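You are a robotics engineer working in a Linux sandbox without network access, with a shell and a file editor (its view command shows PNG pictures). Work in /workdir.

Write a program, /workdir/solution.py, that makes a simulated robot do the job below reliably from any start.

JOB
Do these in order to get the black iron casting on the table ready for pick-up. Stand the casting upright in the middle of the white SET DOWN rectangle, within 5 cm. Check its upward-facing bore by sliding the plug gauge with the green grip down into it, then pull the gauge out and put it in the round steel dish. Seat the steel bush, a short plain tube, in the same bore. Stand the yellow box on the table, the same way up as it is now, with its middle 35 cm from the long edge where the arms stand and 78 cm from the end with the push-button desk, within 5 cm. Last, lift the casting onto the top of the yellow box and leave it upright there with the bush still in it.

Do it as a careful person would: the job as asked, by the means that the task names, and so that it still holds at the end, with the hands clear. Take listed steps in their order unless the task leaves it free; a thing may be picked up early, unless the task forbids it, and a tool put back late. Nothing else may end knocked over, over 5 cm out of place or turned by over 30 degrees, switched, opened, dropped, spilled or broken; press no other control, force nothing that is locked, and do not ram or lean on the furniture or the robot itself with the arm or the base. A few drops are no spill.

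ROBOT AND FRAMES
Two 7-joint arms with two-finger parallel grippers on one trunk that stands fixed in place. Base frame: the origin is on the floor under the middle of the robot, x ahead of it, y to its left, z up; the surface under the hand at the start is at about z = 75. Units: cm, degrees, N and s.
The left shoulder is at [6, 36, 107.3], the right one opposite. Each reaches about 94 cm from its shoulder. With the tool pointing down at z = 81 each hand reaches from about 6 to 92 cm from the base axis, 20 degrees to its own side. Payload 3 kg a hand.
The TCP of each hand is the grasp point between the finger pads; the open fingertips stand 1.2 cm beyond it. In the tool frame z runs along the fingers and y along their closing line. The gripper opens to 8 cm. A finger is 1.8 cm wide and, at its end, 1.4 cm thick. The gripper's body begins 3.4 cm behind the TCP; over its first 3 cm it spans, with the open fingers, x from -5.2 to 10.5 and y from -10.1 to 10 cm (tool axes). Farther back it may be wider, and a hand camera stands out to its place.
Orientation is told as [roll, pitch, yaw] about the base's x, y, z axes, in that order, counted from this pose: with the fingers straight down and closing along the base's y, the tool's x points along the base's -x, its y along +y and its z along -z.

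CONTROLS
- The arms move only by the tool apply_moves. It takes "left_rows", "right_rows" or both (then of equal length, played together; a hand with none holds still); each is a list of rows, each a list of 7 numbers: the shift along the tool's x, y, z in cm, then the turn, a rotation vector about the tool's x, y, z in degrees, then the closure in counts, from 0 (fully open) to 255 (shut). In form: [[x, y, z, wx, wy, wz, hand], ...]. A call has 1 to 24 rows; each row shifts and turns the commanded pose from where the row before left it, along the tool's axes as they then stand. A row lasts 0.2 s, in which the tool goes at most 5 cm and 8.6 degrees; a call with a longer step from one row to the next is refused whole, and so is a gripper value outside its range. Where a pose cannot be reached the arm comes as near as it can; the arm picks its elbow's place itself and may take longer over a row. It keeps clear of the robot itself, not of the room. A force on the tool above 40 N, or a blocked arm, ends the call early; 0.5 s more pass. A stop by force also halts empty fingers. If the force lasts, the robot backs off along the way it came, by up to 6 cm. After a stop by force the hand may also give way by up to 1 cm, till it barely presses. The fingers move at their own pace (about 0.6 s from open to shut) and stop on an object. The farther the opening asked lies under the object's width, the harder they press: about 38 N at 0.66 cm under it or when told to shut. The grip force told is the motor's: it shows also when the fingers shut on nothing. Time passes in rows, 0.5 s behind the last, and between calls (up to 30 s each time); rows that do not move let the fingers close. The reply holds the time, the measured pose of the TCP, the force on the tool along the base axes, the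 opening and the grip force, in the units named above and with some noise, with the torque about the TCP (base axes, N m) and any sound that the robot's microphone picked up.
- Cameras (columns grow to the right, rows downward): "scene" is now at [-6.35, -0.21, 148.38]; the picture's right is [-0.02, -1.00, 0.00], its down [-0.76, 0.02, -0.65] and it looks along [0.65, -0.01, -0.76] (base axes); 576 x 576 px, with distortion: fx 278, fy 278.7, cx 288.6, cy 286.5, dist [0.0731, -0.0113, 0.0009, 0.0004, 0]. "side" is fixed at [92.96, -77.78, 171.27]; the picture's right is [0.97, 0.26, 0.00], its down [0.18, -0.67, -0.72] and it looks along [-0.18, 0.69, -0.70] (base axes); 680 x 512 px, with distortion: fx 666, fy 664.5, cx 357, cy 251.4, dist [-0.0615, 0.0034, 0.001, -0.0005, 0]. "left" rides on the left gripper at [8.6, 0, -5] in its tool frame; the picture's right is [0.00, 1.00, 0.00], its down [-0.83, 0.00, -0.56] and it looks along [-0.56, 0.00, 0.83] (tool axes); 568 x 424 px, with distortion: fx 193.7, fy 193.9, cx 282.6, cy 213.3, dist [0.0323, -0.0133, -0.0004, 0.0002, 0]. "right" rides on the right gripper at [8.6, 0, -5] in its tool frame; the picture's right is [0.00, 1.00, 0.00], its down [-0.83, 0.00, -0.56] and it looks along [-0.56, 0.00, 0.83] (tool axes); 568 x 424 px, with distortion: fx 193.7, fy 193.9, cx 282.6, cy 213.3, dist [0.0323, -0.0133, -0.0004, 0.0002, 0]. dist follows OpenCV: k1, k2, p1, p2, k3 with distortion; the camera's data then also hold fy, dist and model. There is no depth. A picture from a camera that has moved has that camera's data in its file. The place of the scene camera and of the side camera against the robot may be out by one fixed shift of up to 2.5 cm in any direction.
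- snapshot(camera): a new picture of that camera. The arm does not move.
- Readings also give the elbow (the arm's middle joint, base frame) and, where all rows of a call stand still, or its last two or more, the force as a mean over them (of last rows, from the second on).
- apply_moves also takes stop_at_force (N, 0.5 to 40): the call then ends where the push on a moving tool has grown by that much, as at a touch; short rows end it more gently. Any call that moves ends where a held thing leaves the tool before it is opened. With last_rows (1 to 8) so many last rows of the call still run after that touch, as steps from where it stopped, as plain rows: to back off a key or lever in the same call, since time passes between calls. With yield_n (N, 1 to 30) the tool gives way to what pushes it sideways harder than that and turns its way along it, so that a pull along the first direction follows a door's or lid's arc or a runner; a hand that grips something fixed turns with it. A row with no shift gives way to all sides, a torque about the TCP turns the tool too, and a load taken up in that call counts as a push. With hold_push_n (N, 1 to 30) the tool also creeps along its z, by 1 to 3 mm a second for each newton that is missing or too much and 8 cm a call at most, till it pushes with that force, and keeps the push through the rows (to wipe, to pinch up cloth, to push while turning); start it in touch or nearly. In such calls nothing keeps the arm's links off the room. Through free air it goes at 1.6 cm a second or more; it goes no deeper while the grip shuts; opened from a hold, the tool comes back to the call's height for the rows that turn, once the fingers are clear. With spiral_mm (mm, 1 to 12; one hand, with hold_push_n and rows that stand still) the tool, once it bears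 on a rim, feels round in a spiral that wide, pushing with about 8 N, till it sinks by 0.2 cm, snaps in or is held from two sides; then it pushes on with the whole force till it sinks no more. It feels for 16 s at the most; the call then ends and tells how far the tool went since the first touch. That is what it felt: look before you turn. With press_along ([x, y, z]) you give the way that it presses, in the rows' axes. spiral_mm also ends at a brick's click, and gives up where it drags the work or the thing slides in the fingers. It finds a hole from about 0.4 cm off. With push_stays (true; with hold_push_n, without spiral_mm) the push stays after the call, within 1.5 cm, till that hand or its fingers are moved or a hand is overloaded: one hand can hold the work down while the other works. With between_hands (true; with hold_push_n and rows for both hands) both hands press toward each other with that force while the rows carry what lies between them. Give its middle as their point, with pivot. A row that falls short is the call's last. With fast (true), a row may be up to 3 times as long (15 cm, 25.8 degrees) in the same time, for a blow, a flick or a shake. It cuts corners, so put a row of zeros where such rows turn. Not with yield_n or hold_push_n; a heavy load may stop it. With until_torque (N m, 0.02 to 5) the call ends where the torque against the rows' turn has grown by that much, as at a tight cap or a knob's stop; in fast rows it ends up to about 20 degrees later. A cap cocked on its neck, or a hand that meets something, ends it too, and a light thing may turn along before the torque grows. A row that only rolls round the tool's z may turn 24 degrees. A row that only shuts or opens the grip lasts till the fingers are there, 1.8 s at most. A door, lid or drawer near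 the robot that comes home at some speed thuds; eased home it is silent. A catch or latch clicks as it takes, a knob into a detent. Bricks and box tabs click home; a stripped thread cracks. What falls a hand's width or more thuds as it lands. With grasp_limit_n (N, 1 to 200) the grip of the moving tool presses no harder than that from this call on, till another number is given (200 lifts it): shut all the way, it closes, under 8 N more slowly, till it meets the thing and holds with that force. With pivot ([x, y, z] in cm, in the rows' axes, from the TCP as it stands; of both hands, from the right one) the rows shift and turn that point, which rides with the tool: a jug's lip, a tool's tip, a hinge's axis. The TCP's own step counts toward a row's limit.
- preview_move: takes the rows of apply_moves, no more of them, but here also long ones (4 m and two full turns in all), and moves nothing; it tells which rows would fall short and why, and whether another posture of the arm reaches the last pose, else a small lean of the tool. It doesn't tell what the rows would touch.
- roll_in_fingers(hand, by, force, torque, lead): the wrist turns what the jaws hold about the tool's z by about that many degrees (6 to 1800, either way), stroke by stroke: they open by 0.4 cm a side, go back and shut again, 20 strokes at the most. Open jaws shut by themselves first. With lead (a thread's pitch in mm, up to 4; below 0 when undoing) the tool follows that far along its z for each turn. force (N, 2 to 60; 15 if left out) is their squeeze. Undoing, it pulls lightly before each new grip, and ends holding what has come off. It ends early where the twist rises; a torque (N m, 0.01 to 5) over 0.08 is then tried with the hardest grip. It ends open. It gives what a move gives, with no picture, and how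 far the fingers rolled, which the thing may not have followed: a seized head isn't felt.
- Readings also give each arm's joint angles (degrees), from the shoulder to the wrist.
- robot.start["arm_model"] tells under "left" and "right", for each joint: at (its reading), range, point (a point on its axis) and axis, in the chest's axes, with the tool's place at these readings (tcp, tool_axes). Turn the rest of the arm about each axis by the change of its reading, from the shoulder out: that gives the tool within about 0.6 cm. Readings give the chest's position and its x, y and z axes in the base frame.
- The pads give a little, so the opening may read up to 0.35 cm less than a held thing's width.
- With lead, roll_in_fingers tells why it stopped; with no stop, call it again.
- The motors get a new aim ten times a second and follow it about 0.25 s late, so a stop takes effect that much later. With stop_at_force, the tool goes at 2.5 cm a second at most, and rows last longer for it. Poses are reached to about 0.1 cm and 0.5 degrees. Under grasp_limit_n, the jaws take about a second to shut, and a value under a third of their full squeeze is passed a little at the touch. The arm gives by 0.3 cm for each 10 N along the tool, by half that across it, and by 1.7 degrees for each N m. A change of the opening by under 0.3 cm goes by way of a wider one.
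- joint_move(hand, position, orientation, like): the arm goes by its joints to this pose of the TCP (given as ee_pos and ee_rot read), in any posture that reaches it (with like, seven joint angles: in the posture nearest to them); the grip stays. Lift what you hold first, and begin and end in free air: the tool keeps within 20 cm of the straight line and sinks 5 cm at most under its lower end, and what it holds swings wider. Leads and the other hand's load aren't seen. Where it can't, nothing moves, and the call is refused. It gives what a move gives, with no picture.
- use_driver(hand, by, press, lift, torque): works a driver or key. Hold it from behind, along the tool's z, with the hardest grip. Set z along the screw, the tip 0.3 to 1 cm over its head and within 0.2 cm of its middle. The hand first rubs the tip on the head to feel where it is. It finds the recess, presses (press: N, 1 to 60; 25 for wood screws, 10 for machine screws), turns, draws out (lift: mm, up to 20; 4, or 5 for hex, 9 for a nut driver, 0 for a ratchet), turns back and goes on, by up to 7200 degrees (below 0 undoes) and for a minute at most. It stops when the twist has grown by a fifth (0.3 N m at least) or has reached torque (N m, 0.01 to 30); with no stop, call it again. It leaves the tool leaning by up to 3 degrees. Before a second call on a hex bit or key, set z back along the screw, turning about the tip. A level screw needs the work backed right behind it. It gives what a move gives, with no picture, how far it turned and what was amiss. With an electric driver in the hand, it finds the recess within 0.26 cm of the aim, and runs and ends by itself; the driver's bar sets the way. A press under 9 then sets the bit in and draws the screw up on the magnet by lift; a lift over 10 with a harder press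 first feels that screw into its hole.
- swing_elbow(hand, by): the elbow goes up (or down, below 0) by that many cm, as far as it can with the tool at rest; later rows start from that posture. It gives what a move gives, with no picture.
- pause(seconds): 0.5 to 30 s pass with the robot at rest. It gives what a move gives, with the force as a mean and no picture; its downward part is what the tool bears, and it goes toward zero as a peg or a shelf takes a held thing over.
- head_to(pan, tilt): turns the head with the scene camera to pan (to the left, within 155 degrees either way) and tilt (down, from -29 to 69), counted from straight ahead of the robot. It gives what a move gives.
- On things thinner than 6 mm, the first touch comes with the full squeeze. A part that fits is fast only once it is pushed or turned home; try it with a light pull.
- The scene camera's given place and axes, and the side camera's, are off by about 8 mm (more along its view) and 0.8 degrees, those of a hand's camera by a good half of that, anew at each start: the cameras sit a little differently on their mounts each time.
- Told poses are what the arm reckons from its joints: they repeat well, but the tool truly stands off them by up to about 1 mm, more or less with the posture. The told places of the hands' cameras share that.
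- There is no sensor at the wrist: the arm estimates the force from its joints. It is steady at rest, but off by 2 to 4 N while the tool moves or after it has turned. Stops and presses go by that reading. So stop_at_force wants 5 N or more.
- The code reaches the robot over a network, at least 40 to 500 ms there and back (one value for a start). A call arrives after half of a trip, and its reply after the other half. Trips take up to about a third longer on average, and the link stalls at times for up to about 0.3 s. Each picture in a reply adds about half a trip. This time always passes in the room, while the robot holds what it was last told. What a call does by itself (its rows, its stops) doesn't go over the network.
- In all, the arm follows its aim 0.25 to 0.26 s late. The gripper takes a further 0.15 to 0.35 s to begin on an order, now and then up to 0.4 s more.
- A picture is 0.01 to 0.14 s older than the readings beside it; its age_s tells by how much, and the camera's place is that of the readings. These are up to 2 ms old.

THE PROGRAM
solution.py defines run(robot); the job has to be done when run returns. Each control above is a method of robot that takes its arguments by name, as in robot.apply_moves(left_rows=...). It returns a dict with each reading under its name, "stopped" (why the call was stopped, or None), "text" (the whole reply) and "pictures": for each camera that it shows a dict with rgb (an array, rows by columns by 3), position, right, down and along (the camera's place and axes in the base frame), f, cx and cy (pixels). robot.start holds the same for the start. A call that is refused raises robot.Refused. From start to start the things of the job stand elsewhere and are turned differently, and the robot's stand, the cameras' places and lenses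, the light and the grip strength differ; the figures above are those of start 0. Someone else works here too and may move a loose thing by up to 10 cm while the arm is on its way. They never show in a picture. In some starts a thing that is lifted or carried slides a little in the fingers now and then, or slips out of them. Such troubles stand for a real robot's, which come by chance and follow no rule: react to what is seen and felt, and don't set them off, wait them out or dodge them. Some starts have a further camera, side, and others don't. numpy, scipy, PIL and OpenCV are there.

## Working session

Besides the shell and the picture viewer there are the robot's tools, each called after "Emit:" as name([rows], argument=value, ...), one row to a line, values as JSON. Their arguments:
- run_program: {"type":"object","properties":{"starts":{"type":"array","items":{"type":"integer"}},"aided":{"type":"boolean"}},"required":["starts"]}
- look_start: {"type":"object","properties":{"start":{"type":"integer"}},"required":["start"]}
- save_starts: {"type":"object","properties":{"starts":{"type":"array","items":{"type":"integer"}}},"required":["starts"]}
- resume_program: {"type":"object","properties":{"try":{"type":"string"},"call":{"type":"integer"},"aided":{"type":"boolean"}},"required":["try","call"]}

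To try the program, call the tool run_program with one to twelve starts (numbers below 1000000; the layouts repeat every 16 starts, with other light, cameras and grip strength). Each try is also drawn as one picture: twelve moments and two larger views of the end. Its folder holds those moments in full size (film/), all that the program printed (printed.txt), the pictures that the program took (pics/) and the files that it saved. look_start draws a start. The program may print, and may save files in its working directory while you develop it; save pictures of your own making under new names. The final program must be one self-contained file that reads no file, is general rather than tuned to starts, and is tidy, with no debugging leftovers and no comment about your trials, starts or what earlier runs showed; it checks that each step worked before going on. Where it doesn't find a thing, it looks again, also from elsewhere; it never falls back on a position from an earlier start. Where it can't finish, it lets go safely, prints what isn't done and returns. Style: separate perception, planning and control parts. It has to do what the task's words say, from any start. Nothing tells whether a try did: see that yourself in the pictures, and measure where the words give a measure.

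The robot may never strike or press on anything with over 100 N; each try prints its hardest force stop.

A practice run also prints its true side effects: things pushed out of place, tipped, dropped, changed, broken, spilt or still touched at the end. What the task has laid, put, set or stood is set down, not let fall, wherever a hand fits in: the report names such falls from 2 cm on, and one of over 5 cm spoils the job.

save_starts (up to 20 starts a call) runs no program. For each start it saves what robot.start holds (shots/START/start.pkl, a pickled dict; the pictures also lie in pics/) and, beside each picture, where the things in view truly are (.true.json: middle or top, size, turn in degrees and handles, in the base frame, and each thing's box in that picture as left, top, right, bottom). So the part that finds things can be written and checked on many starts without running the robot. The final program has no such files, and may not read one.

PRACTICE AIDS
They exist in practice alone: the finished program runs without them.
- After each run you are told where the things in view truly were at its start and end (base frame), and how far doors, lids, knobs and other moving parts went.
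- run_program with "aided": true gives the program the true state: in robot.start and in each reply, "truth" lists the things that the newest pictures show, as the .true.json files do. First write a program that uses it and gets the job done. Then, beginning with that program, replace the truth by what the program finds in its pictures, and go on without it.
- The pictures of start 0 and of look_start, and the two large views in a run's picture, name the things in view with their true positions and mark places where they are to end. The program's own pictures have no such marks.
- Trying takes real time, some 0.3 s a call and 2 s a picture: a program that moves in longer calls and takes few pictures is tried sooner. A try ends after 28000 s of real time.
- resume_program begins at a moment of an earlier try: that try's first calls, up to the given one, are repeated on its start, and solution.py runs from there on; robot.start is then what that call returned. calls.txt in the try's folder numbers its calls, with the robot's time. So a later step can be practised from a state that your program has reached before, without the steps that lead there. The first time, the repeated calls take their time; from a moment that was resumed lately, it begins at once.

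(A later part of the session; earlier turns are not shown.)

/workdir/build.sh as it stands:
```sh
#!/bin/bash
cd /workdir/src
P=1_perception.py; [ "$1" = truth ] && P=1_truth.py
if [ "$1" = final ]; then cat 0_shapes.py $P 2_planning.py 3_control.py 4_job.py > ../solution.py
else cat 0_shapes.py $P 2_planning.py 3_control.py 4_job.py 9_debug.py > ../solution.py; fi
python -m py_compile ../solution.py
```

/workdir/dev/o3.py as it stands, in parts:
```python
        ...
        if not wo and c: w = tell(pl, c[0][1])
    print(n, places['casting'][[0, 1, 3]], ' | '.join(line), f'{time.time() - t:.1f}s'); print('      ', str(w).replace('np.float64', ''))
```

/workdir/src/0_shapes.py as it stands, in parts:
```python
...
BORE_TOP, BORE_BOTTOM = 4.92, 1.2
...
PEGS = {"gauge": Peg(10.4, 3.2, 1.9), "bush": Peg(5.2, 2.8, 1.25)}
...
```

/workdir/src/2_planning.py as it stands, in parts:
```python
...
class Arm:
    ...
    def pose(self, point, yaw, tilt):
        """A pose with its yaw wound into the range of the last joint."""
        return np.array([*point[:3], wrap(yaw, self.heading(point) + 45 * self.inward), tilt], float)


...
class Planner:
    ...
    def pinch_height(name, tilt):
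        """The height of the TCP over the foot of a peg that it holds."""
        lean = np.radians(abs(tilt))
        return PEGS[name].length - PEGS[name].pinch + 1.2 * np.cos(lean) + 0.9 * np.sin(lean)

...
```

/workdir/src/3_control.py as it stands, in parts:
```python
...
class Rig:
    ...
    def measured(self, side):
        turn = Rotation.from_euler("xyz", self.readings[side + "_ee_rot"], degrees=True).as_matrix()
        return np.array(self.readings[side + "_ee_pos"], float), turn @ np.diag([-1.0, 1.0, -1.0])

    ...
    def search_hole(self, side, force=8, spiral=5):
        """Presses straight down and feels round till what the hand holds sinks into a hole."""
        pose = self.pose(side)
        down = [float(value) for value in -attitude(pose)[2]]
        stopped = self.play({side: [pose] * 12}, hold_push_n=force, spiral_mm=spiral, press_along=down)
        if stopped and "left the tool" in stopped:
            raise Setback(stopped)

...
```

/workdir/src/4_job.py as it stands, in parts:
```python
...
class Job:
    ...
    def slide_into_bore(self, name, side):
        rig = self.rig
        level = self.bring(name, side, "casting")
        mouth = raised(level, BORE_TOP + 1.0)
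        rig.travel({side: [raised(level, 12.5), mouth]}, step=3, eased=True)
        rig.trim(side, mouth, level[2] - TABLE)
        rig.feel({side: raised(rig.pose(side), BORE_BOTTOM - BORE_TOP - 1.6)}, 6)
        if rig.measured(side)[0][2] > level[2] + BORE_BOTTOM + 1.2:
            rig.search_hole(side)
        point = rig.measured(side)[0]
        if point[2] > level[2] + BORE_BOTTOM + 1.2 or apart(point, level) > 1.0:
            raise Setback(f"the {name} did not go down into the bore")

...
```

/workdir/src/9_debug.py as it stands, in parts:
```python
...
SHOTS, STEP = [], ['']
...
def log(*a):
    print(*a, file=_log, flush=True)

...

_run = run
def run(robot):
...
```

View /workdir/runs/017_start0/film.png

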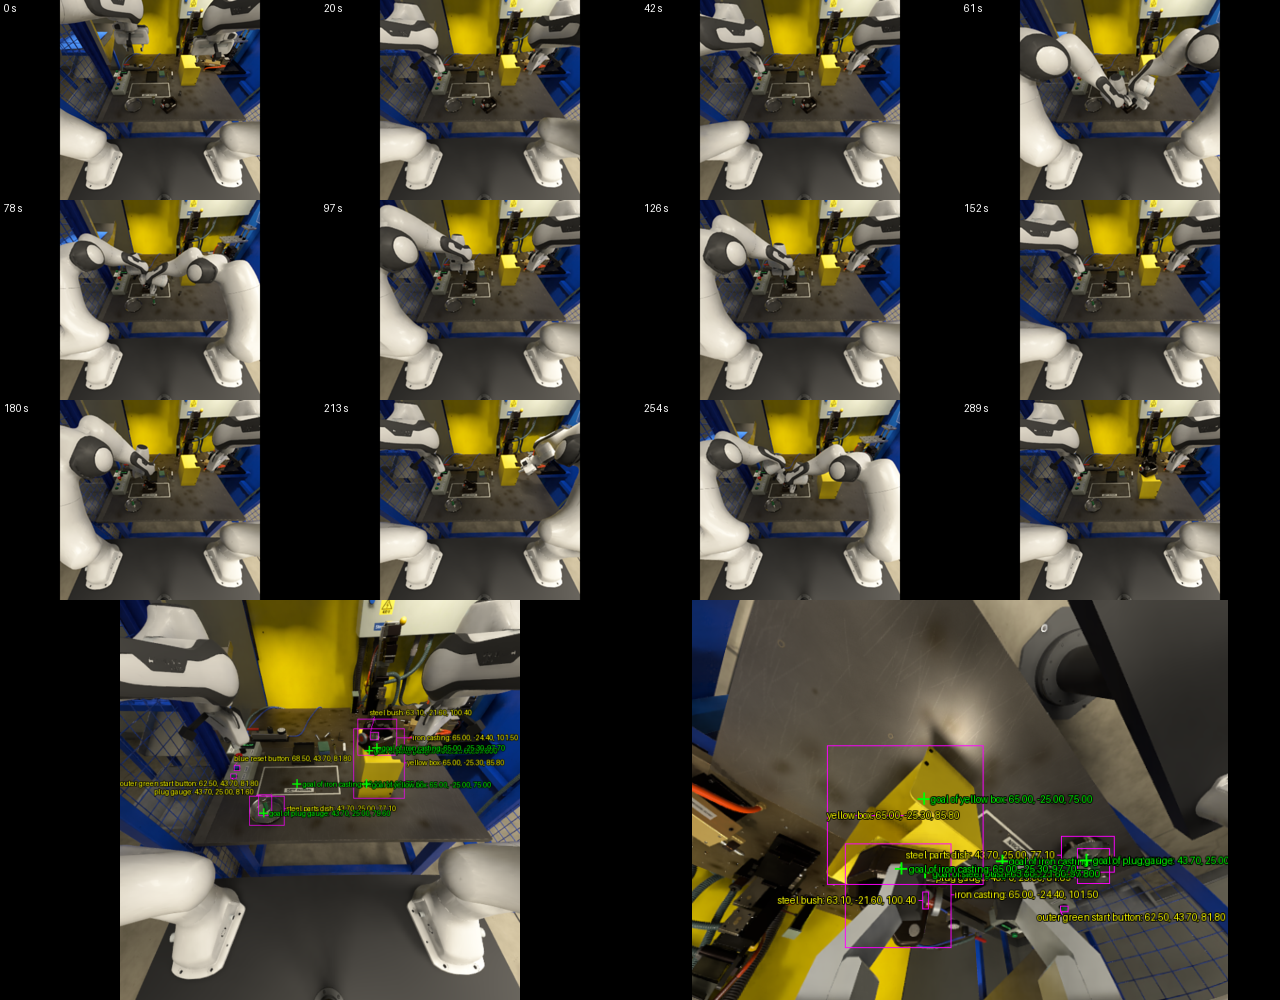

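```bash
cd /workdir; sed -n '18,200p' runs/017_start0/log.txt | sed "s/, 'q', \[[^]]*\]//g; s/'//g; s/np.float64//g" | cut -c1-210
```

```text
STEP casting_to_area
   t42 travel (l, [43.96, 28.0, 112.97], [-45.0, 0.0], F, [3, -2, 0], w, 8.0, 0) 
casting_carries [] -> (142, ((4.7), {left: array([-0.3,  4.5,  8.4, -0. , 14. ]), right: array([  5. ,  -3.5,   4.2, 180. ,  28. ])}, (88.5), array([ 65.65,  15.5 ,  75.  , -90.  ]))) (2.6s)
blockers [] -> () (2.6s)
in_reach [] -> True (0.0s)
   t51 set_opening (l, [44.0, 28.02, 113.01], [-45.0, 0.0], F, [2, -2, 0], w, 3.81, 0) (r, [44.04, -32.0, 112.99], [45.0, 0.0], F, [-1, 1, 0], w, 3.78, 0) 
   t55 travel (l, [44.85, -1.69, 92.39], [-53.0, 14.0], F, [2, -2, 2], w, 3.81, 0) (r, [41.55, -10.8, 88.13], [127.0, 28.0], F, [0, 4, 3], w, 3.78, 0) 
find [casting, (75.0)] -> [ 41.4  -4.7  75.  -53. ] (0.0s)
find [casting, (75.0)] -> [ 41.4  -4.7  75.  -53. ] (0.0s)
   t57 travel (l, [44.83, -1.7, 89.87], [-53.0, 14.0], F, [0, -2, 1], w, 3.81, 0) (r, [41.63, -10.8, 85.67], [127.0, 28.0], F, [0, 4, 3], w, 3.78, 0) 
   t61 feel (l, [44.84, -1.78, 83.42], [-53.0, 14.0], F, [1, -1, -1], w, 3.81, 0) (r, [41.64, -10.8, 79.18], [127.0, 28.0], F, [1, -1, 2], w, 3.78, 0) 
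   t63 set_opening (l, [44.9, -1.73, 83.39], [-53.0, 14.0], F, [3, 3, 0], w, 1.6, 38) (r, [41.59, -10.86, 79.17], [127.0, 28.0], F, [-1, -2, 2], w, 1.89, 37) 
   t65 move_casting (l, [44.9, -1.73, 84.88], [-53.0, 14.0], F, [3, 0, -16], w, 1.6, 38) (r, [41.51, -10.83, 80.67], [127.0, 28.0], F, [0, -3, -16], w, 1.89, 38) 
   t68 move_casting (l, [44.94, -1.78, 96.87], [-53.0, 14.0], F, [4, 0, -18], w, 1.6, 38) (r, [41.57, -10.9, 92.63], [127.0, 28.0], F, [-3, -1, -17], w, 1.89, 38) 
   t73 move_casting (l, [70.22, 15.75, 96.8], [-90.0, 14.0], F, [1, -5, -16], w, 1.6, 38) (r, [62.19, 10.52, 92.51], [90.0, 28.0], F, [0, 1, -16], w, 1.89, 38) 
   t75 move_casting (l, [70.24, 15.72, 84.82], [-90.0, 14.0], F, [3, -4, -14], w, 1.6, 38) (r, [62.18, 10.52, 80.57], [90.0, 28.0], F, [0, 2, -19], w, 1.89, 38) 
   t77 feel (l, [70.22, 15.75, 83.73], [-90.0, 14.0], F, [-2, 0, -14], w, 1.6, 39) (r, [62.16, 10.53, 79.46], [90.0, 28.0], F, [1, 2, -16], w, 1.89, 38) stopped in row 5 (right hand): the force on the tool chan
   t78 travel (l, [70.24, 15.77, 83.59], [-90.0, 14.0], F, [-2, -2, -12], w, 1.6, 38) (r, [62.23, 10.53, 79.37], [90.0, 28.0], F, [0, 2, -11], w, 1.89, 38) 
   t80 travel (l, [70.27, 15.8, 83.44], [-90.0, 14.0], F, [-4, 2, -8], w, 1.6, 38) (r, [62.25, 10.48, 79.26], [90.0, 28.0], F, [2, 3, -8], w, 1.89, 38) 
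   t81 travel (l, [70.27, 15.77, 83.44], [-90.0, 14.0], F, [1, 0, -2], w, 1.6, 38) (r, [62.25, 10.46, 79.26], [90.0, 28.0], F, [2, 3, -3], w, 1.89, 38) 
   t84 set_opening (l, [70.21, 15.72, 83.44], [-90.0, 14.0], F, [-1, 1, 0], w, 3.2, 0) (r, [62.18, 10.41, 79.25], [90.0, 28.0], F, [0, 0, 1], w, 3.2, 0) 
   t86 travel (l, [70.26, 15.71, 92.05], [-90.0, 14.0], F, [0, 0, -1], w, 3.2, 0) (r, [62.09, 10.42, 87.7], [90.0, 28.0], F, [0, 1, 2], w, 3.2, 0) 
   t87 travel (l, [70.23, 17.68, 99.86], [-90.0, 14.0], F, [0, 0, 0], w, 3.2, 0) (r, [62.13, 6.65, 94.8], [90.0, 28.0], F, [0, 1, 1], w, 3.2, 0) 
   t91 travel (r, [43.95, -32.09, 113.0], [45.0, 0.0], F, [0, -2, 0], w, 3.2, 0) 
   t93 travel (l, [65.64, 16.25, 96.63], [-90.0, -4.0], F, [0, 0, -2], w, 3.2, 0) 
   t97 travel (l, [64.89, 15.49, 96.62], [-0.0, -4.0], F, [-1, 2, -2], w, 3.2, 0) 
find [casting, 75.0] -> [ 65.6  15.4  75.  -90. ] (0.0s)
casting_to_area [] -> None (3.0s)
STEP check_bore
   t101 travel (l, [43.97, 27.99, 113.01], [-45.0, 0.0], F, [0, 0, -2], w, 3.2, 0) 
bring_peg [left, gauge, 0, casting] -> (0.22, array([65.6, 15.4, 85.9,  0. ,  0. ])) (0.1s)
bring_peg [left, gauge, 0, dish] -> (0.5, array([ 43.7,  25. ,  86.1, -45. ,   0. ])) (0.1s)
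take_peg [left, gauge, 0] -> (0.15, array([ 46.2,   7. ,  84.7, -75. ,   0. ])) (0.1s)
bring_peg [right, gauge, 0, casting] -> (inf, array([65.6, 15.4, 85.9,  0. ,  0. ])) (0.1s)
hand_for_peg [gauge] -> (left, 0) (0.3s)
take_peg [left, gauge, 0] -> (0.15, array([ 46.2,   7. ,  84.7, -75. ,   0. ])) (0.1s)
   t103 set_opening (l, [43.98, 27.96, 113.01], [-45.0, 0.0], F, [-1, 1, -2], w, 5.6, 0) 
   t106 travel (l, [46.18, 6.9, 93.81], [-75.0, 0.0], F, [-1, 1, -2], w, 5.6, 0) 
find [gauge, (75.0)] -> [46.2  7.  75.  77. ] (0.0s)
   t108 travel (l, [46.19, 7.01, 88.12], [-75.0, 0.0], F, [0, 0, -1], w, 5.6, 0) 
   t110 feel (l, [46.19, 6.98, 84.72], [-75.0, 0.0], F, [-1, 0, 0], w, 5.6, 0) 
   t112 set_opening (l, [46.19, 7.01, 84.72], [-75.0, 0.0], F, [-2, 0, 0], w, 3.14, 38) 
   t114 travel (l, [46.23, 7.05, 97.22], [-75.0, 0.0], F, [-2, 1, -4], w, 3.14, 38) 
bring_peg [left, gauge, (0.0), casting] -> (0.15, array([65.6, 15.4, 85.9,  0. ,  0. ])) (0.1s)
   t118 travel (l, [65.58, 15.39, 97.21], [0.0, 0.0], F, [-3, 2, -2], w, 3.14, 38) 
find [casting, (75.0)] -> [ 65.6  15.4  75.  -90. ] (0.0s)
   t120 travel (l, [65.56, 15.37, 90.64], [0.0, 0.0], F, [-2, 3, -3], w, 3.14, 38) 
   t122 travel (l, [65.68, 15.39, 90.66], [0.0, 0.0], F, [-2, 3, -3], w, 3.14, 38) 
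   t124 feel (l, [65.61, 15.41, 87.05], [0.0, 0.0], F, [2, -1, -4], w, 3.14, 38) stopped in row 9 (left hand): the force on the tool changed by as much as was asked; the commanded pose now lies on the rows line
   t126 travel (l, [65.6, 15.4, 91.63], [0.0, 0.0], F, [0, 0, -5], w, 3.14, 38) 
   t128 travel (l, [65.63, 15.44, 98.57], [0.0, 0.0], F, [0, 0, -4], w, 3.14, 37) 
check_bore [] -> None (0.6s)
STEP gauge_to_dish
bring_peg [left, gauge, (0.0), dish] -> (0.54, array([43.7, 25. , 86.1,  0. ,  0. ])) (0.1s)
   t131 travel (l, [43.69, 24.98, 97.2], [0.0, 0.0], F, [1, 0, -4], w, 3.14, 38) 
find [dish, (75.0)] -> [ 43.7  25.   75.  170. ] (0.0s)
   t133 travel (l, [43.67, 24.99, 87.69], [0.0, 0.0], F, [1, -2, -4], w, 3.14, 38) 
   t135 feel (l, [43.75, 24.99, 86.13], [0.0, 0.0], F, [0, 3, -2], w, 3.14, 38) stopped in row 5 (left hand): the force on the tool changed by as much as was asked; the commanded pose now lies on the rows line,
   t137 set_opening (l, [43.75, 24.98, 86.14], [0.0, 0.0], F, [0, 2, 0], w, 4.13, 0) 
   t140 travel (l, [43.69, 25.01, 97.11], [0.0, 0.0], F, [1, 3, -1], w, 4.13, 0) 
   t141 travel (l, [42.92, 24.99, 101.07], [0.0, -4.0], F, [0, 2, -2], w, 4.13, 0) 
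   t145 travel (l, [43.64, 25.8, 101.05], [-90.0, -4.0], F, [2, -1, -1], w, 4.13, 0) 
find [gauge, 76.4] -> [ 43.7  25.   76.4 152. ] (0.0s)
gauge_to_dish [] -> None (0.5s)
STEP seat_bush
   t148 travel (l, [44.03, 28.07, 112.99], [-45.0, 0.0], F, [-1, 0, 0], w, 4.13, 0) 
bring_peg [left, bush, 0, casting] -> (1.09, array([65.6 , 15.4 , 81.35, 30.  ,  0.  ])) (0.1s)
take_peg [left, bush, 0] -> (3.26, array([  57.4 ,  -18.4 ,   80.15, -105.  ,    0.  ])) (0.1s)
bring_peg [right, bush, 0, casting] -> (inf, array([65.6 , 15.4 , 81.35,  0.  ,  0.  ])) (0.1s)
bring_peg [left, bush, 12, casting] -> (1.1, array([65.6 , 15.4 , 81.51, 30.  , 12.  ])) (0.1s)
take_peg [left, bush, 12] -> (0.29, array([ 57.4 , -18.4 ,  80.31, -60.  ,  12.  ])) (0.1s)
bring_peg [right, bush, 12, casting] -> (2.24, array([65.6 , 15.4 , 81.51, 45.  , 12.  ])) (0.1s)
bring_peg [left, bush, -12, casting] -> (1.1, array([  65.6 ,   15.4 ,   81.51, -150.  ,  -12.  ])) (0.1s)
take_peg [left, bush, -12] -> (0.39, array([  57.4 ,  -18.4 ,   80.31, -210.  ,  -12.  ])) (0.1s)
bring_peg [right, bush, -12, casting] -> (2.33, array([ 65.6 ,  15.4 ,  81.51, 225.  , -12.  ])) (0.1s)
bring_peg [left, bush, 24, casting] -> (1.18, array([65.6 , 15.4 , 81.61, 30.  , 24.  ])) (0.1s)
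bring_peg [right, bush, 24, casting] -> (1.11, array([65.6 , 15.4 , 81.61, 45.  , 24.  ])) (0.1s)
bring_peg [left, bush, -24, casting] -> (1.09, array([  65.6 ,   15.4 ,   81.61, -135.  ,  -24.  ])) (0.1s)
bring_peg [right, bush, -24, casting] -> (1.18, array([ 65.6 ,  15.4 ,  81.61, 210.  , -24.  ])) (0.1s)
hand_for_peg [bush] -> (left, 12) (1.1s)
take_peg [left, bush, 12] -> (0.29, array([ 57.4 , -18.4 ,  80.31, -60.  ,  12.  ])) (0.1s)
   t152 set_opening (l, [44.03, 28.05, 112.98], [-45.0, 0.0], F, [-2, 0, 0], w, 5.22, 0) 
   t156 travel (l, [57.4, -18.46, 89.35], [-60.0, 12.0], F, [0, 1, 0], w, 5.22, 0) 
find [bush, (75.0)] -> [ 57.4 -18.4  75.   65. ] (0.0s)
   t158 travel (l, [57.43, -18.42, 83.15], [-60.0, 12.0], F, [2, 1, 1], w, 5.22, 0) 
   t159 travel (l, [57.35, -18.41, 83.04], [-60.0, 12.0], F, [1, 0, 1], w, 5.22, 0) 
   t161 feel (l, [57.36, -18.36, 80.32], [-60.0, 12.0], F, [0, 1, 1], w, 5.22, 0) 
   t163 set_opening (l, [57.28, -18.36, 80.33], [-60.0, 12.0], F, [1, 1, 1], w, 2.75, 38) 
   t165 travel (l, [57.37, -18.35, 92.86], [-60.0, 12.0], F, [1, 1, -2], w, 2.75, 38) 
bring_peg [left, bush, (12.0), casting] -> (1.0, array([65.6 , 15.4 , 81.51, 30.  , 12.  ])) (0.1s)
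   t170 travel (l, [65.57, 15.44, 92.74], [30.0, 12.0], F, [-1, 2, -3], w, 2.75, 38) 
find [casting, (75.0)] -> [ 65.6  15.4  75.  -90. ] (0.0s)
   t172 travel (l, [65.51, 15.46, 86.22], [30.0, 12.0], F, [0, 3, -1], w, 2.75, 38) 
   t173 travel (l, [65.62, 15.32, 86.17], [30.0, 12.0], F, [-1, 4, -1], w, 2.75, 38) 
   t176 feel (l, [65.7, 15.34, 81.51], [30.0, 12.0], F, [0, 0, 2], w, 2.75, 38) stopped in row 11 (left hand): the force on the tool changed by as much as was asked; the commanded pose now lies on the rows line
   t178 set_opening (l, [65.7, 15.34, 81.51], [30.0, 12.0], F, [0, 0, 1], w, 3.74, 0) 
   t180 travel (l, [65.67, 15.34, 92.48], [30.0, 12.0], F, [1, 0, 0], w, 3.74, 0) 
   t182 travel (l, [64.97, 14.98, 98.05], [30.0, -4.0], F, [2, 0, 0], w, 3.74, 0) 
   t186 travel (l, [65.23, 16.1, 98.1], [-60.0, -4.0], F, [1, -3, -1], w, 3.74, 0) 
find [bush, 76.2] -> [ 65.7  15.4  76.2 155. ] (0.0s)
seat_bush [] -> None (1.7s)
STEP move_box
   t190 travel (l, [43.99, 28.05, 112.95], [-45.0, 0.0], F, [2, -2, -1], w, 3.74, 0) 
   t194 travel (r, [76.58, -33.97, 117.48], [30.0, 10.0], F, [0, -2, -1], w, 3.2, 0) 
   t198 travel (r, [76.62, -25.61, 117.4], [-30.0, 10.0], F, [-1, -4, -1], w, 3.2, 0) 
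find [box, 75.0] -> [ 83.9 -29.7  75.   89. ] (0.0s)
box_slide [] -> (right, array([-7. , 12.4, 18.8,  0. , 50. ]), 0.2) (0.2s)
   t201 set_opening (r, [76.71, -25.61, 117.42], [-30.0, 10.0], F, [0, -3, -1], w, 4.19, 0) 
   t206 travel (r, [71.22, -43.52, 99.57], [89.0, 50.0], F, [-2, 0, 1], w, 4.19, 0) 
find [box, (75.0)] -> [ 83.9 -29.7  75.   89. ] (0.0s)
   t208 travel (r, [71.19, -40.0, 96.67], [89.0, 50.0], F, [-1, 0, 3], w, 4.19, 0) 
   t210 feel (r, [71.3, -36.56, 93.76], [89.0, 50.0], F, [-2, 0, 0], w, 4.19, 0) 
   t213 set_opening (r, [71.31, -36.58, 93.8], [89.0, 50.0], F, [-1, 0, 0], w, 0.19, 37) 
   t220 travel (r, [52.41, -31.9, 93.79], [89.0, 50.0], F, [1, -1, -1], w, 0.19, 38) 
   t222 set_opening (r, [52.42, -31.9, 93.79], [89.0, 50.0], F, [0, 0, -1], w, 4.19, 0) 
   t224 travel (r, [52.27, -38.78, 99.6], [89.0, 50.0], F, [0, 1, -1], w, 4.19, 0) 
   t227 travel (r, [66.44, -27.62, 118.89], [120.0, -4.0], F, [1, 0, -3], w, 4.19, 0) 
   t231 travel (r, [62.36, -26.63, 118.9], [30.0, -4.0], F, [2, -2, -3], w, 4.19, 0) 
find [box, 75.0] -> [ 65.  -25.3  75.   88. ] (0.0s)
move_box [] -> None (0.6s)
STEP casting_to_box
   t234 travel (r, [43.86, -32.06, 113.07], [45.0, 0.0], F, [0, -1, -2], w, 4.19, 0) 
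casting_carries [] -> (121, ((6.4), {left: array([-0.3,  4.5,  8.4,  0. , 28. ]), right: array([  5. ,  -3.5,   4.2, 180. ,  22. ])}, (99.6), array([ 63.08, -21.57,  96.6 , -62.  ]))) (2.9s)
blockers [] -> () (2.9s)
in_reach [] -> True (0.0s)
   t241 set_opening (l, [44.01, 27.98, 113.03], [-45.0, 0.0], F, [1, -2, -1], w, 3.74, 0) (r, [43.88, -32.07, 113.05], [45.0, 0.0], F, [0, -2, -2], w, 3.81, 0) 
   t244 travel (l, [70.09, 15.71, 92.49], [-90.0, 28.0], F, [2, -2, 3], w, 3.74, 0) (r, [62.09, 10.32, 88.25], [90.0, 22.0], F, [0, 1, -1], w, 3.81, 0) 
find [casting, (75.0)] -> [ 65.6  15.4  75.  -90. ] (0.0s)
find [casting, (75.0)] -> [ 65.6  15.4  75.  -90. ] (0.0s)
   t247 travel (l, [70.1, 15.68, 89.95], [-90.0, 28.0], F, [3, -2, 3], w, 3.74, 0) (r, [62.06, 10.29, 85.7], [90.0, 22.0], F, [1, 0, 0], w, 3.81, 0) 
   t250 feel (l, [70.07, 15.73, 83.44], [-90.0, 28.0], F, [-1, 0, 1], w, 3.74, 0) (r, [62.08, 10.37, 79.25], [90.0, 22.0], F, [0, 0, -1], w, 3.81, 0) 
   t252 set_opening (l, [70.11, 15.7, 83.43], [-90.0, 28.0], F, [1, 1, 0], w, 1.6, 38) (r, [62.1, 10.38, 79.27], [90.0, 22.0], F, [2, 0, 0], w, 1.89, 38) 
   t254 move_casting (l, [70.04, 15.68, 85.26], [-90.0, 28.0], F, [-2, -1, -18], w, 1.6, 38) (r, [61.98, 10.39, 81.09], [90.0, 22.0], F, [1, 2, -16], w, 1.89, 38) 
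   t258 move_casting (l, [70.16, 15.73, 108.02], [-90.0, 28.0], F, [0, -2, -20], w, 1.6, 38) (r, [62.09, 10.48, 103.79], [90.0, 22.0], F, [0, 4, -15], w, 1.89, 38) 
   t264 move_casting (l, [67.01, -19.17, 107.95], [-62.0, 28.0], F, [1, -2, -16], w, 1.6, 38) (r, [62.18, -27.62, 103.69], [118.0, 22.0], F, [-2, 3, -18], w, 1.89, 38) 
   t265 move_casting (l, [66.96, -19.2, 106.44], [-62.0, 28.0], F, [2, -3, -15], w, 1.6, 38) (r, [62.17, -27.66, 102.2], [118.0, 22.0], F, [-1, 2, -18], w, 1.89, 38) 
   t267 feel (l, [67.03, -19.24, 105.18], [-62.0, 28.0], F, [0, 0, -16], w, 1.6, 38) (r, [62.26, -27.76, 100.98], [118.0, 22.0], F, [0, 1, -16], w, 1.89, 38) stopped in row 5 (left hand): the force on the tool 
   t268 travel (l, [66.98, -19.17, 105.12], [-62.0, 28.0], F, [1, 0, -13], w, 1.6, 38) (r, [62.25, -27.71, 100.93], [118.0, 22.0], F, [-2, 2, -11], w, 1.89, 38) 
   t269 travel (l, [67.01, -19.12, 105.07], [-62.0, 28.0], F, [2, 1, -10], w, 1.6, 38) (r, [62.26, -27.65, 100.89], [118.0, 22.0], F, [-4, 2, -5], w, 1.89, 38) 
   t270 travel (l, [67.01, -19.12, 105.07], [-62.0, 28.0], F, [4, -2, -3], w, 1.6, 37) (r, [62.27, -27.65, 100.89], [118.0, 22.0], F, [-6, 2, -1], w, 1.89, 38) 
   t273 set_opening (l, [66.96, -19.12, 105.07], [-62.0, 28.0], F, [-1, 1, 1], w, 3.2, 0) (r, [62.25, -27.67, 100.89], [118.0, 22.0], F, [-1, 0, 0], w, 3.2, 0) 
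   t276 travel (l, [66.89, -19.11, 113.55], [-62.0, 28.0], F, [-1, 2, -2], w, 3.2, 0) (r, [62.21, -27.68, 109.25], [118.0, 22.0], F, [0, 2, 0], w, 3.2, 0) 
   t277 travel (l, [65.12, -15.82, 120.55], [-62.0, 28.0], F, [-1, 2, 1], w, 3.2, 0) (r, [63.63, -30.33, 116.64], [118.0, 22.0], F, [0, 3, 1], w, 3.2, 0) 
   t280 travel (l, [43.87, 28.09, 113.09], [-45.0, 0.0], F, [-1, -1, -2], w, 3.2, 0) 
   t282 travel (r, [63.44, -22.09, 118.19], [120.0, -4.0], F, [0, 1, 0], w, 3.2, 0) 
   t286 travel (r, [62.39, -21.91, 118.25], [30.0, -4.0], F, [-1, -1, -2], w, 3.2, 0) 
find [casting, 96.6] -> [ 63.  -21.6  96.6 -62. ] (0.0s)
casting_to_box [] -> None (3.2s)
   t289 travel (r, [43.94, -31.9, 112.95], [45.0, 0.0], F, [-1, -1, -2], w, 3.2, 0) 
```

```bash
cd /workdir; python - <<'EOF'
p='src/4_job.py'; s=open(p).read()
s=s.replace('''        if rig.measured(side)[0][2] > level[2] + BORE_BOTTOM + 1.2:
            rig.search_hole(side)''','''        if rig.measured(side)[0][2] > level[2] + BORE_BOTTOM + 0.3:
            rig.search_hole(side)''')
open(p,'w').write(s)
p='src/9_debug.py'; s=open(p).read()
s=s.replace('''_run = run''','''_glance = Job.glance
def glance(self, name, side):
    before = self.places[name].copy(); r = _glance(self, name, side)
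    if not r: print('  MOVED', STEP[0], name, before, '->', self.places[name], 't%.0f' % self.rig.readings['clock'])
    if self.held and self.rig.truth:
        for t in self.rig.truth:
            if t['name'].endswith(self.held[0]):
                d = np.array(t['centre']) - self.rig.measured(self.held[1])[0]; d[2] += self.planner.pinch_height(self.held[0], self.rig.pose(self.held[1])[4]) - PEGS[self.held[0]].length / 2
                log('held', t['name'], d, t['tilt'])
                if np.abs(d).max() > 0.3 or t['tilt'] > 1: print('  SLID', t['name'], d, t['tilt'])
    return r
Job.glance = glance
_put_aside = Job.put_aside
def put_aside(self, name, places):
    print('  aside', name, self.places[name], places[:1]); return _put_aside(self, name, places)
Job.put_aside = put_aside

_run = run''')
open(p,'w').write(s)
EOF
./build.sh truth
```

```text
(no output)
```

Emit:
run_program(starts=[1,2,3,4,5,6,7,8], aided=true)

```text
start 1: the program ran to its end; ended at 350 s after 167 calls; force stops 0; side effects: none; picture: runs/018_start1/film.png
truly, at the start (base frame, cm): iron casting middle [53.2, -23.8, 79.9], turned -111.0 degrees; fixture table set-down area top [66.0, 12.0, 75.0], turned -180.0 degrees; plug gauge middle [45.0, 11.5, 80.2], turned 77.0 degrees; bore top [54.1, -20.4, 76.2], turned -111.0 degrees; steel parts dish middle [41.0, 28.8, 77.1], turned -31.0 degrees; steel bush middle [75.6, -13.7, 77.6], turned 36.0 degrees; yellow box middle [78.0, -32.6, 85.8], turned 0.0 degrees; fixture table top [88.0, -2.0, 75.0], turned -180.0 degrees
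truly, at the end (base frame, cm): iron casting middle [66.0, -25.1, 101.5], turned -59.0 degrees; fixture table set-down area top [66.0, 12.0, 75.0], turned -180.0 degrees; plug gauge middle [41.0, 28.9, 81.6], turned 167.0 degrees; bore top [63.8, -22.3, 97.8], turned -59.0 degrees; steel parts dish middle [41.0, 28.8, 77.1], turned -31.0 degrees; steel bush middle [63.7, -22.3, 100.4], turned 127.0 degrees; yellow box middle [65.0, -25.1, 85.8], turned 1.0 degrees; fixture table top [88.0, -2.0, 75.0], turned -180.0 degrees; outer green start button middle [62.5, 43.7, 81.8], slid to -0.0 (shut 0.0, open 0.4); blue reset button middle [68.5, 43.7, 81.8], slid to -0.0 (shut 0.0, open 0.4)
truly, parts that move: outer green start button slides from 0 (shut) to 4 (open) mm: -0 at the start, -0 to -0 on the way, -0 at the end; blue reset button slides from 0 (shut) to 4 (open) mm: -0 at the start, -0 to -0 on the way, -0 at the end; red emergency stop slides from 0 (shut) to 8 (open) mm: 0 at the start, 0 to 0 on the way, 0 at the end; power switch turns from 0 (shut) to 90 (open) degrees: 90 at the start, 90 to 90 on the way, 90 at the end; pressure knob turns from 0 (shut) to 240 (open) degrees: 150 at the start, 150 to 150 on the way, 150 at the end; inner green start button slides from 0 (shut) to 4 (open) mm: -0 at the start, -0 to -0 on the way, -0 at the end
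  aside box [ 78.  -32.6  75.    0. ] [array([ 78. , -38.6,  75. ,   0. ])]

start 2: the program ran to its end; ended at 280 s after 142 calls; force stops 0; side effects: none; picture: runs/018_start2/film.png
truly, at the start (base frame, cm): iron casting middle [51.6, -10.9, 79.9], turned 166.0 degrees; fixture table set-down area top [66.0, 12.0, 75.0], turned 180.0 degrees; plug gauge middle [49.6, 17.7, 80.2], turned -98.0 degrees; bore top [55.1, -11.4, 76.2], turned 166.0 degrees; steel parts dish middle [45.5, 31.0, 77.1], turned -124.0 degrees; steel bush middle [68.2, -1.4, 77.6], turned -152.0 degrees; yellow box middle [83.0, -36.9, 85.8], turned 2.0 degrees; fixture table top [88.0, -2.0, 75.0], turned 180.0 degrees
truly, at the end (base frame, cm): iron casting middle [65.8, -25.0, 101.5], turned 122.0 degrees; fixture table set-down area top [66.0, 12.0, 75.0], turned 180.0 degrees; plug gauge middle [45.5, 31.0, 81.6], turned -22.0 degrees; bore top [68.0, -27.7, 97.8], turned 122.0 degrees; steel parts dish middle [45.5, 31.0, 77.1], turned -124.0 degrees; steel bush middle [68.0, -27.8, 100.4], turned 180.0 degrees; yellow box middle [64.9, -25.0, 85.8], turned 2.0 degrees; fixture table top [88.0, -2.0, 75.0], turned 180.0 degrees; outer green start button middle [62.5, 43.7, 81.8], slid to -0.0 (shut 0.0, open 0.4); blue reset button middle [68.5, 43.7, 81.8], slid to -0.0 (shut 0.0, open 0.4)
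truly, parts that move: outer green start button slides from 0 (shut) to 4 (open) mm: -0 at the start, -0 to -0 on the way, -0 at the end; blue reset button slides from 0 (shut) to 4 (open) mm: -0 at the start, -0 to -0 on the way, -0 at the end; red emergency stop slides from 0 (shut) to 8 (open) mm: 0 at the start, 0 to 0 on the way, 0 at the end; power switch turns from 0 (shut) to 90 (open) degrees: 90 at the start, 90 to 90 on the way, 90 at the end

start 3: the program ran to its end; ended at 93 s after 38 calls; force stops 0; side effects: none; picture: runs/018_start3/film.png
truly, at the start (base frame, cm): iron casting middle [50.4, -27.7, 79.9], turned 81.0 degrees; fixture table set-down area top [61.0, 17.0, 75.0], turned -180.0 degrees; plug gauge middle [46.6, 7.5, 80.2], turned 87.0 degrees; bore top [50.3, -31.2, 76.2], turned 81.0 degrees; steel parts dish middle [32.7, 10.7, 77.1], turned -153.0 degrees; steel bush middle [58.8, 2.7, 77.6], turned 114.0 degrees; yellow box middle [73.0, -28.4, 85.8], turned 0.0 degrees; fixture table top [83.0, 3.0, 75.0], turned -180.0 degrees
truly, at the end (base frame, cm): iron casting middle [50.4, -27.7, 79.9], turned 81.0 degrees; fixture table set-down area top [61.0, 17.0, 75.0], turned -180.0 degrees; plug gauge middle [46.6, 7.5, 80.2], turned 87.0 degrees; bore top [50.3, -31.2, 76.2], turned 81.0 degrees; steel parts dish middle [32.7, 10.7, 77.1], turned -153.0 degrees; steel bush middle [58.8, 2.7, 77.6], turned 114.0 degrees; yellow box middle [75.6, -34.3, 85.8], turned 0.0 degrees; fixture table top [83.0, 3.0, 75.0], turned -180.0 degrees; washer middle [75.0, -13.9, 75.1], turned -180.0 degrees; marker pen middle [85.5, -13.4, 75.9], turned 176.0 degrees; spanner middle [83.5, -8.3, 75.4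], turned -177.0 degrees; sponge middle [86.5, -0.9, 76.6]
truly, parts that move: outer green start button slides from 0 (shut) to 4 (open) mm: -0 at the start, -0 to -0 on the way, -0 at the end; blue reset button slides from 0 (shut) to 4 (open) mm: -0 at the start, -0 to -0 on the way, -0 at the end; red emergency stop slides from 0 (shut) to 8 (open) mm: 0 at the start, 0 to 0 on the way, 0 at the end
  aside box [ 73.  -28.4  75.    0. ] [array([ 75.5, -34.4,  75. ,   0. ])]
  STOP t93 the left hand fell short
SETBACK in casting_to_area the left hand fell short

start 4: the program ran to its end; ended at 63 s after 27 calls; force stops 0; side effects: none; picture: runs/018_start4/film.png
truly, at the start (base frame, cm): iron casting middle [36.1, -23.7, 79.9], turned 27.0 degrees; fixture table set-down area top [61.0, 17.0, 75.0], turned 180.0 degrees; plug gauge middle [44.5, 17.2, 80.2], turned -153.0 degrees; bore top [33.1, -25.6, 76.2], turned 27.0 degrees; steel parts dish middle [37.5, 30.6, 77.1], turned -178.0 degrees; steel bush middle [71.7, -6.2, 77.6], turned 110.0 degrees; yellow box middle [71.9, -29.0, 85.8], turned -1.0 degrees; fixture table top [83.0, 3.0, 75.0], turned 180.0 degrees
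truly, at the end (base frame, cm): iron casting middle [36.1, -23.7, 79.9], turned 27.0 degrees; fixture table set-down area top [61.0, 17.0, 75.0], turned 180.0 degrees; plug gauge middle [44.5, 17.2, 80.2], turned -153.0 degrees; bore top [33.1, -25.6, 76.2], turned 27.0 degrees; steel parts dish middle [37.5, 30.6, 77.1], turned -178.0 degrees; steel bush middle [71.7, -6.2, 77.6], turned 110.0 degrees; yellow box middle [71.9, -29.0, 85.8], turned -1.0 degrees; fixture table top [83.0, 3.0, 75.0], turned 180.0 degrees; outer green start button middle [57.5, 48.7, 81.8], slid to -0.0 (shut 0.0, open 0.4); blue reset button middle [63.5, 48.7, 81.8], slid to -0.0 (shut 0.0, open 0.4); red emergency stop middle [70.5, 48.7, 83.6], slid to 0.0 (shut 0.0, open 0.8)
truly, parts that move: outer green start button slides from 0 (shut) to 4 (open) mm: -0 at the start, -0 to -0 on the way, -0 at the end; blue reset button slides from 0 (shut) to 4 (open) mm: -0 at the start, -0 to -0 on the way, -0 at the end; red emergency stop slides from 0 (shut) to 8 (open) mm: 0 at the start, 0 to 0 on the way, 0 at the end
  STOP t63 stopped in row 1 (left hand): the arm was blocked (forearm on something outside); the commanded pose is now th
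SETBACK in casting_to_area stopped in row 1 (left hand): the arm was blocked (forearm on something outside); the commanded pose is now the measured one

start 5: the program ran to its end; ended at 302 s after 127 calls; force stops 0; side effects: none; picture: runs/018_start5/film.png
truly, at the start (base frame, cm): iron casting middle [46.3, 7.2, 79.9], turned -100.0 degrees; fixture table set-down area top [61.0, 22.0, 75.0], turned 180.0 degrees; plug gauge middle [34.0, 2.5, 80.2], turned -103.0 degrees; bore top [46.5, 10.7, 76.2], turned -100.0 degrees; steel parts dish middle [32.4, 25.5, 77.1], turned -91.0 degrees; steel bush middle [78.3, 3.0, 77.6], turned 69.0 degrees; yellow box middle [81.4, -34.9, 85.8], turned 180.0 degrees; fixture table top [83.0, 8.0, 75.0], turned 180.0 degrees
truly, at the end (base frame, cm): iron casting middle [61.0, 22.1, 79.9], turned -89.0 degrees; fixture table set-down area top [61.0, 22.0, 75.0], turned 180.0 degrees; plug gauge middle [32.4, 25.5, 81.6], turned 33.0 degrees; bore top [60.6, 25.6, 76.2], turned -89.0 degrees; steel parts dish middle [32.4, 25.5, 77.1], turned -91.0 degrees; steel bush middle [60.6, 25.5, 78.8], turned 128.0 degrees; yellow box middle [81.4, -34.9, 85.8], turned 180.0 degrees; fixture table top [83.0, 8.0, 75.0], turned 180.0 degrees; marking punch middle [101.2, -44.2, 82.4], slid to 0.0 (shut 0.0, open 5.2); outer green start button middle [57.5, 53.7, 81.8], slid to -0.0 (shut 0.0, open 0.4); blue reset button middle [63.5, 53.7, 81.8], slid to -0.0 (shut 0.0, open 0.4)
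truly, parts that move: outer green start button slides from 0 (shut) to 4 (open) mm: -0 at the start, -0 to -0 on the way, -0 at the end; blue reset button slides from 0 (shut) to 4 (open) mm: -0 at the start, -0 to -0 on the way, -0 at the end; red emergency stop slides from 0 (shut) to 8 (open) mm: 0 at the start, 0 to 0 on the way, 0 at the end; power switch turns from 0 (shut) to 90 (open) degrees: 90 at the start, 90 to 90 on the way, 90 at the end; pressure knob turns from 0 (shut) to 240 (open) degrees: 150 at the start, 150 to 150 on the way, 150 at the end; inner green start button slides from 0 (shut) to 4 (open) mm: -0 at the start, -0 to -0 on the way, -0 at the end; marking punch slides from 0 (shut) to 52 (open) mm: 0 at the start, 0 to 0 on the way, 0 at the end
  aside gauge [  34.     2.5   75.  -103. ] [array([  34. ,  -10.5,   75. , -103. ])]
  STOP t302 the right hand fell short
SETBACK in move_box the right hand fell short

start 6: the program ran to its end; ended at 297 s after 145 calls; force stops 0; side effects: none; picture: runs/018_start6/film.png
truly, at the start (base frame, cm): iron casting middle [43.0, -6.2, 79.9], turned -90.0 degrees; fixture table set-down area top [61.0, 12.0, 75.0], turned 180.0 degrees; plug gauge middle [50.4, 16.0, 80.2], turned -73.0 degrees; bore top [42.6, -2.7, 76.2], turned -90.0 degrees; steel parts dish middle [34.1, 26.5, 77.1], turned -142.0 degrees; steel bush middle [68.5, -4.2, 77.6], turned -22.0 degrees; yellow box middle [73.0, -27.2, 85.8], turned 0.0 degrees; fixture table top [83.0, -2.0, 75.0], turned 180.0 degrees
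truly, at the end (base frame, cm): iron casting middle [60.6, -25.1, 101.5], turned -91.0 degrees; fixture table set-down area top [61.0, 12.0, 75.0], turned 180.0 degrees; plug gauge middle [34.0, 26.5, 81.6], turned -13.0 degrees; bore top [60.2, -21.6, 97.8], turned -91.0 degrees; steel parts dish middle [34.1, 26.5, 77.1], turned -142.0 degrees; steel bush middle [60.2, -21.6, 100.4], turned 53.0 degrees; yellow box middle [59.7, -25.2, 85.8], turned -1.0 degrees; fixture table top [83.0, -2.0, 75.0], turned 180.0 degrees; outer green start button middle [57.5, 43.7, 81.8], slid to -0.0 (shut 0.0, open 0.4); blue reset button middle [63.5, 43.7, 81.8], slid to -0.0 (shut 0.0, open 0.4); red emergency stop middle [70.5, 43.7, 83.6], slid to 0.0 (shut 0.0, open 0.8)
truly, parts that move: outer green start button slides from 0 (shut) to 4 (open) mm: -0 at the start, -0 to -0 on the way, -0 at the end; blue reset button slides from 0 (shut) to 4 (open) mm: -0 at the start, -0 to -0 on the way, -0 at the end; red emergency stop slides from 0 (shut) to 8 (open) mm: 0 at the start, 0 to 0 on the way, 0 at the end; power switch turns from 0 (shut) to 90 (open) degrees: 90 at the start, 90 to 90 on the way, 90 at the end; pressure knob turns from 0 (shut) to 240 (open) degrees: 150 at the start, 150 to 150 on the way, 150 at the end; inner green start button slides from 0 (shut) to 4 (open) mm: -0 at the start, -0 to -0 on the way, -0 at the end

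start 7: the program ran to its end; ended at 160 s after 86 calls; force stops 0; side effects: none; picture: runs/018_start7/film.png
truly, at the start (base frame, cm): iron casting middle [44.9, -9.5, 79.9], turned 142.0 degrees; fixture table set-down area top [56.0, 12.0, 75.0], turned -180.0 degrees; plug gauge middle [43.0, 16.0, 80.2], turned -154.0 degrees; bore top [47.9, -11.3, 76.2], turned 142.0 degrees; steel parts dish middle [37.7, 41.4, 77.1], turned -42.0 degrees; steel bush middle [61.2, -10.3, 77.6], turned -88.0 degrees; yellow box middle [68.0, -27.8, 85.8], turned 0.0 degrees; fixture table top [78.0, -2.0, 75.0], turned -180.0 degrees
truly, at the end (base frame, cm): iron casting middle [56.1, 12.0, 79.9], turned 90.0 degrees; fixture table set-down area top [56.0, 12.0, 75.0], turned -180.0 degrees; plug gauge middle [37.7, 41.5, 81.6], turned -139.0 degrees; bore top [56.5, 8.5, 76.2], turned 90.0 degrees; steel parts dish middle [37.7, 41.4, 77.1], turned -42.0 degrees; steel bush middle [63.6, -5.5, 77.6], turned -84.0 degrees; yellow box middle [68.0, -27.8, 85.8], turned 0.0 degrees; fixture table top [78.0, -2.0, 75.0], turned -180.0 degrees; washer middle [70.0, -13.3, 75.1], turned -180.0 degrees; spanner middle [78.5, -7.6, 75.4], turned -177.0 degrees; marker pen middle [80.5, -12.8, 75.9], turned 176.0 degrees; sponge middle [81.5, -0.3, 76.6]; bush tray middle [77.5, 11.7, 76.1], turned -180.0 degrees; nut middle [92.0, -6.3, 75.4], turned -170.0 degrees; hex key middle [95.5, -12.3, 75.2], turned 170.0 degrees; bolt middle [94.0, 3.2, 75.9], turned -160.0 degrees
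truly, parts that move: outer green start button slides from 0 (shut) to 4 (open) mm: -0 at the start, -0 to -0 on the way, -0 at the end; blue reset button slides from 0 (shut) to 4 (open) mm: -0 at the start, -0 to -0 on the way, -0 at the end; red emergency stop slides from 0 (shut) to 8 (open) mm: 0 at the start, 0 to 0 on the way, 0 at the end; power switch turns from 0 (shut) to 90 (open) degrees: 90 at the start, 90 to 90 on the way, 90 at the end; inner green start button slides from 0 (shut) to 4 (open) mm: -0 at the start, -0 to -0 on the way, -0 at the end
SETBACK in seat_bush the fingers missed the bush

start 8: the program ran to its end; ended at 318 s after 145 calls; force stops 0; side effects: none; picture: runs/018_start8/film.png
truly, at the start (base frame, cm): iron casting middle [48.2, -22.1, 79.9], turned -63.0 degrees; fixture table set-down area top [66.0, 17.0, 75.0], turned -180.0 degrees; plug gauge middle [53.0, 12.1, 80.2], turned 135.0 degrees; bore top [46.3, -19.1, 76.2], turned -63.0 degrees; steel parts dish middle [48.0, 30.8, 77.1], turned 91.0 degrees; steel bush middle [70.6, -8.5, 77.6], turned 40.0 degrees; yellow box middle [84.4, -37.0, 85.8], turned 91.0 degrees; fixture table top [88.0, 3.0, 75.0], turned -180.0 degrees
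truly, at the end (base frame, cm): iron casting middle [65.3, -19.4, 101.5], turned -60.0 degrees; fixture table set-down area top [66.0, 17.0, 75.0], turned -180.0 degrees; plug gauge middle [48.0, 30.8, 81.6], turned -121.0 degrees; bore top [63.2, -16.6, 97.8], turned -60.0 degrees; steel parts dish middle [48.0, 30.8, 77.1], turned 91.0 degrees; steel bush middle [63.2, -16.6, 100.4], turned 131.0 degrees; yellow box middle [65.2, -20.2, 85.8], turned 90.0 degrees; fixture table top [88.0, 3.0, 75.0], turned -180.0 degrees; outer green start button middle [62.5, 48.7, 81.8], slid to -0.0 (shut 0.0, open 0.4); blue reset button middle [68.5, 48.7, 81.8], slid to -0.0 (shut 0.0, open 0.4)
truly, parts that move: outer green start button slides from 0 (shut) to 4 (open) mm: -0 at the start, -0 to -0 on the way, -0 at the end; blue reset button slides from 0 (shut) to 4 (open) mm: -0 at the start, -0 to -0 on the way, -0 at the end; red emergency stop slides from 0 (shut) to 8 (open) mm: 0 at the start, 0 to 0 on the way, 0 at the end; power switch turns from 0 (shut) to 90 (open) degrees: 90 at the start, 90 to 90 on the way, 90 at the end; inner green start button slides from 0 (shut) to 4 (open) mm: -0 at the start, -0 to -0 on the way, -0 at the end; pressure knob turns from 0 (shut) to 240 (open) degrees: 150 at the start, 150 to 150 on the way, 150 at the end; marking punch slides from 0 (shut) to 52 (open) mm: 0 at the start, 0 to 0 on the way, 0 at the end
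```

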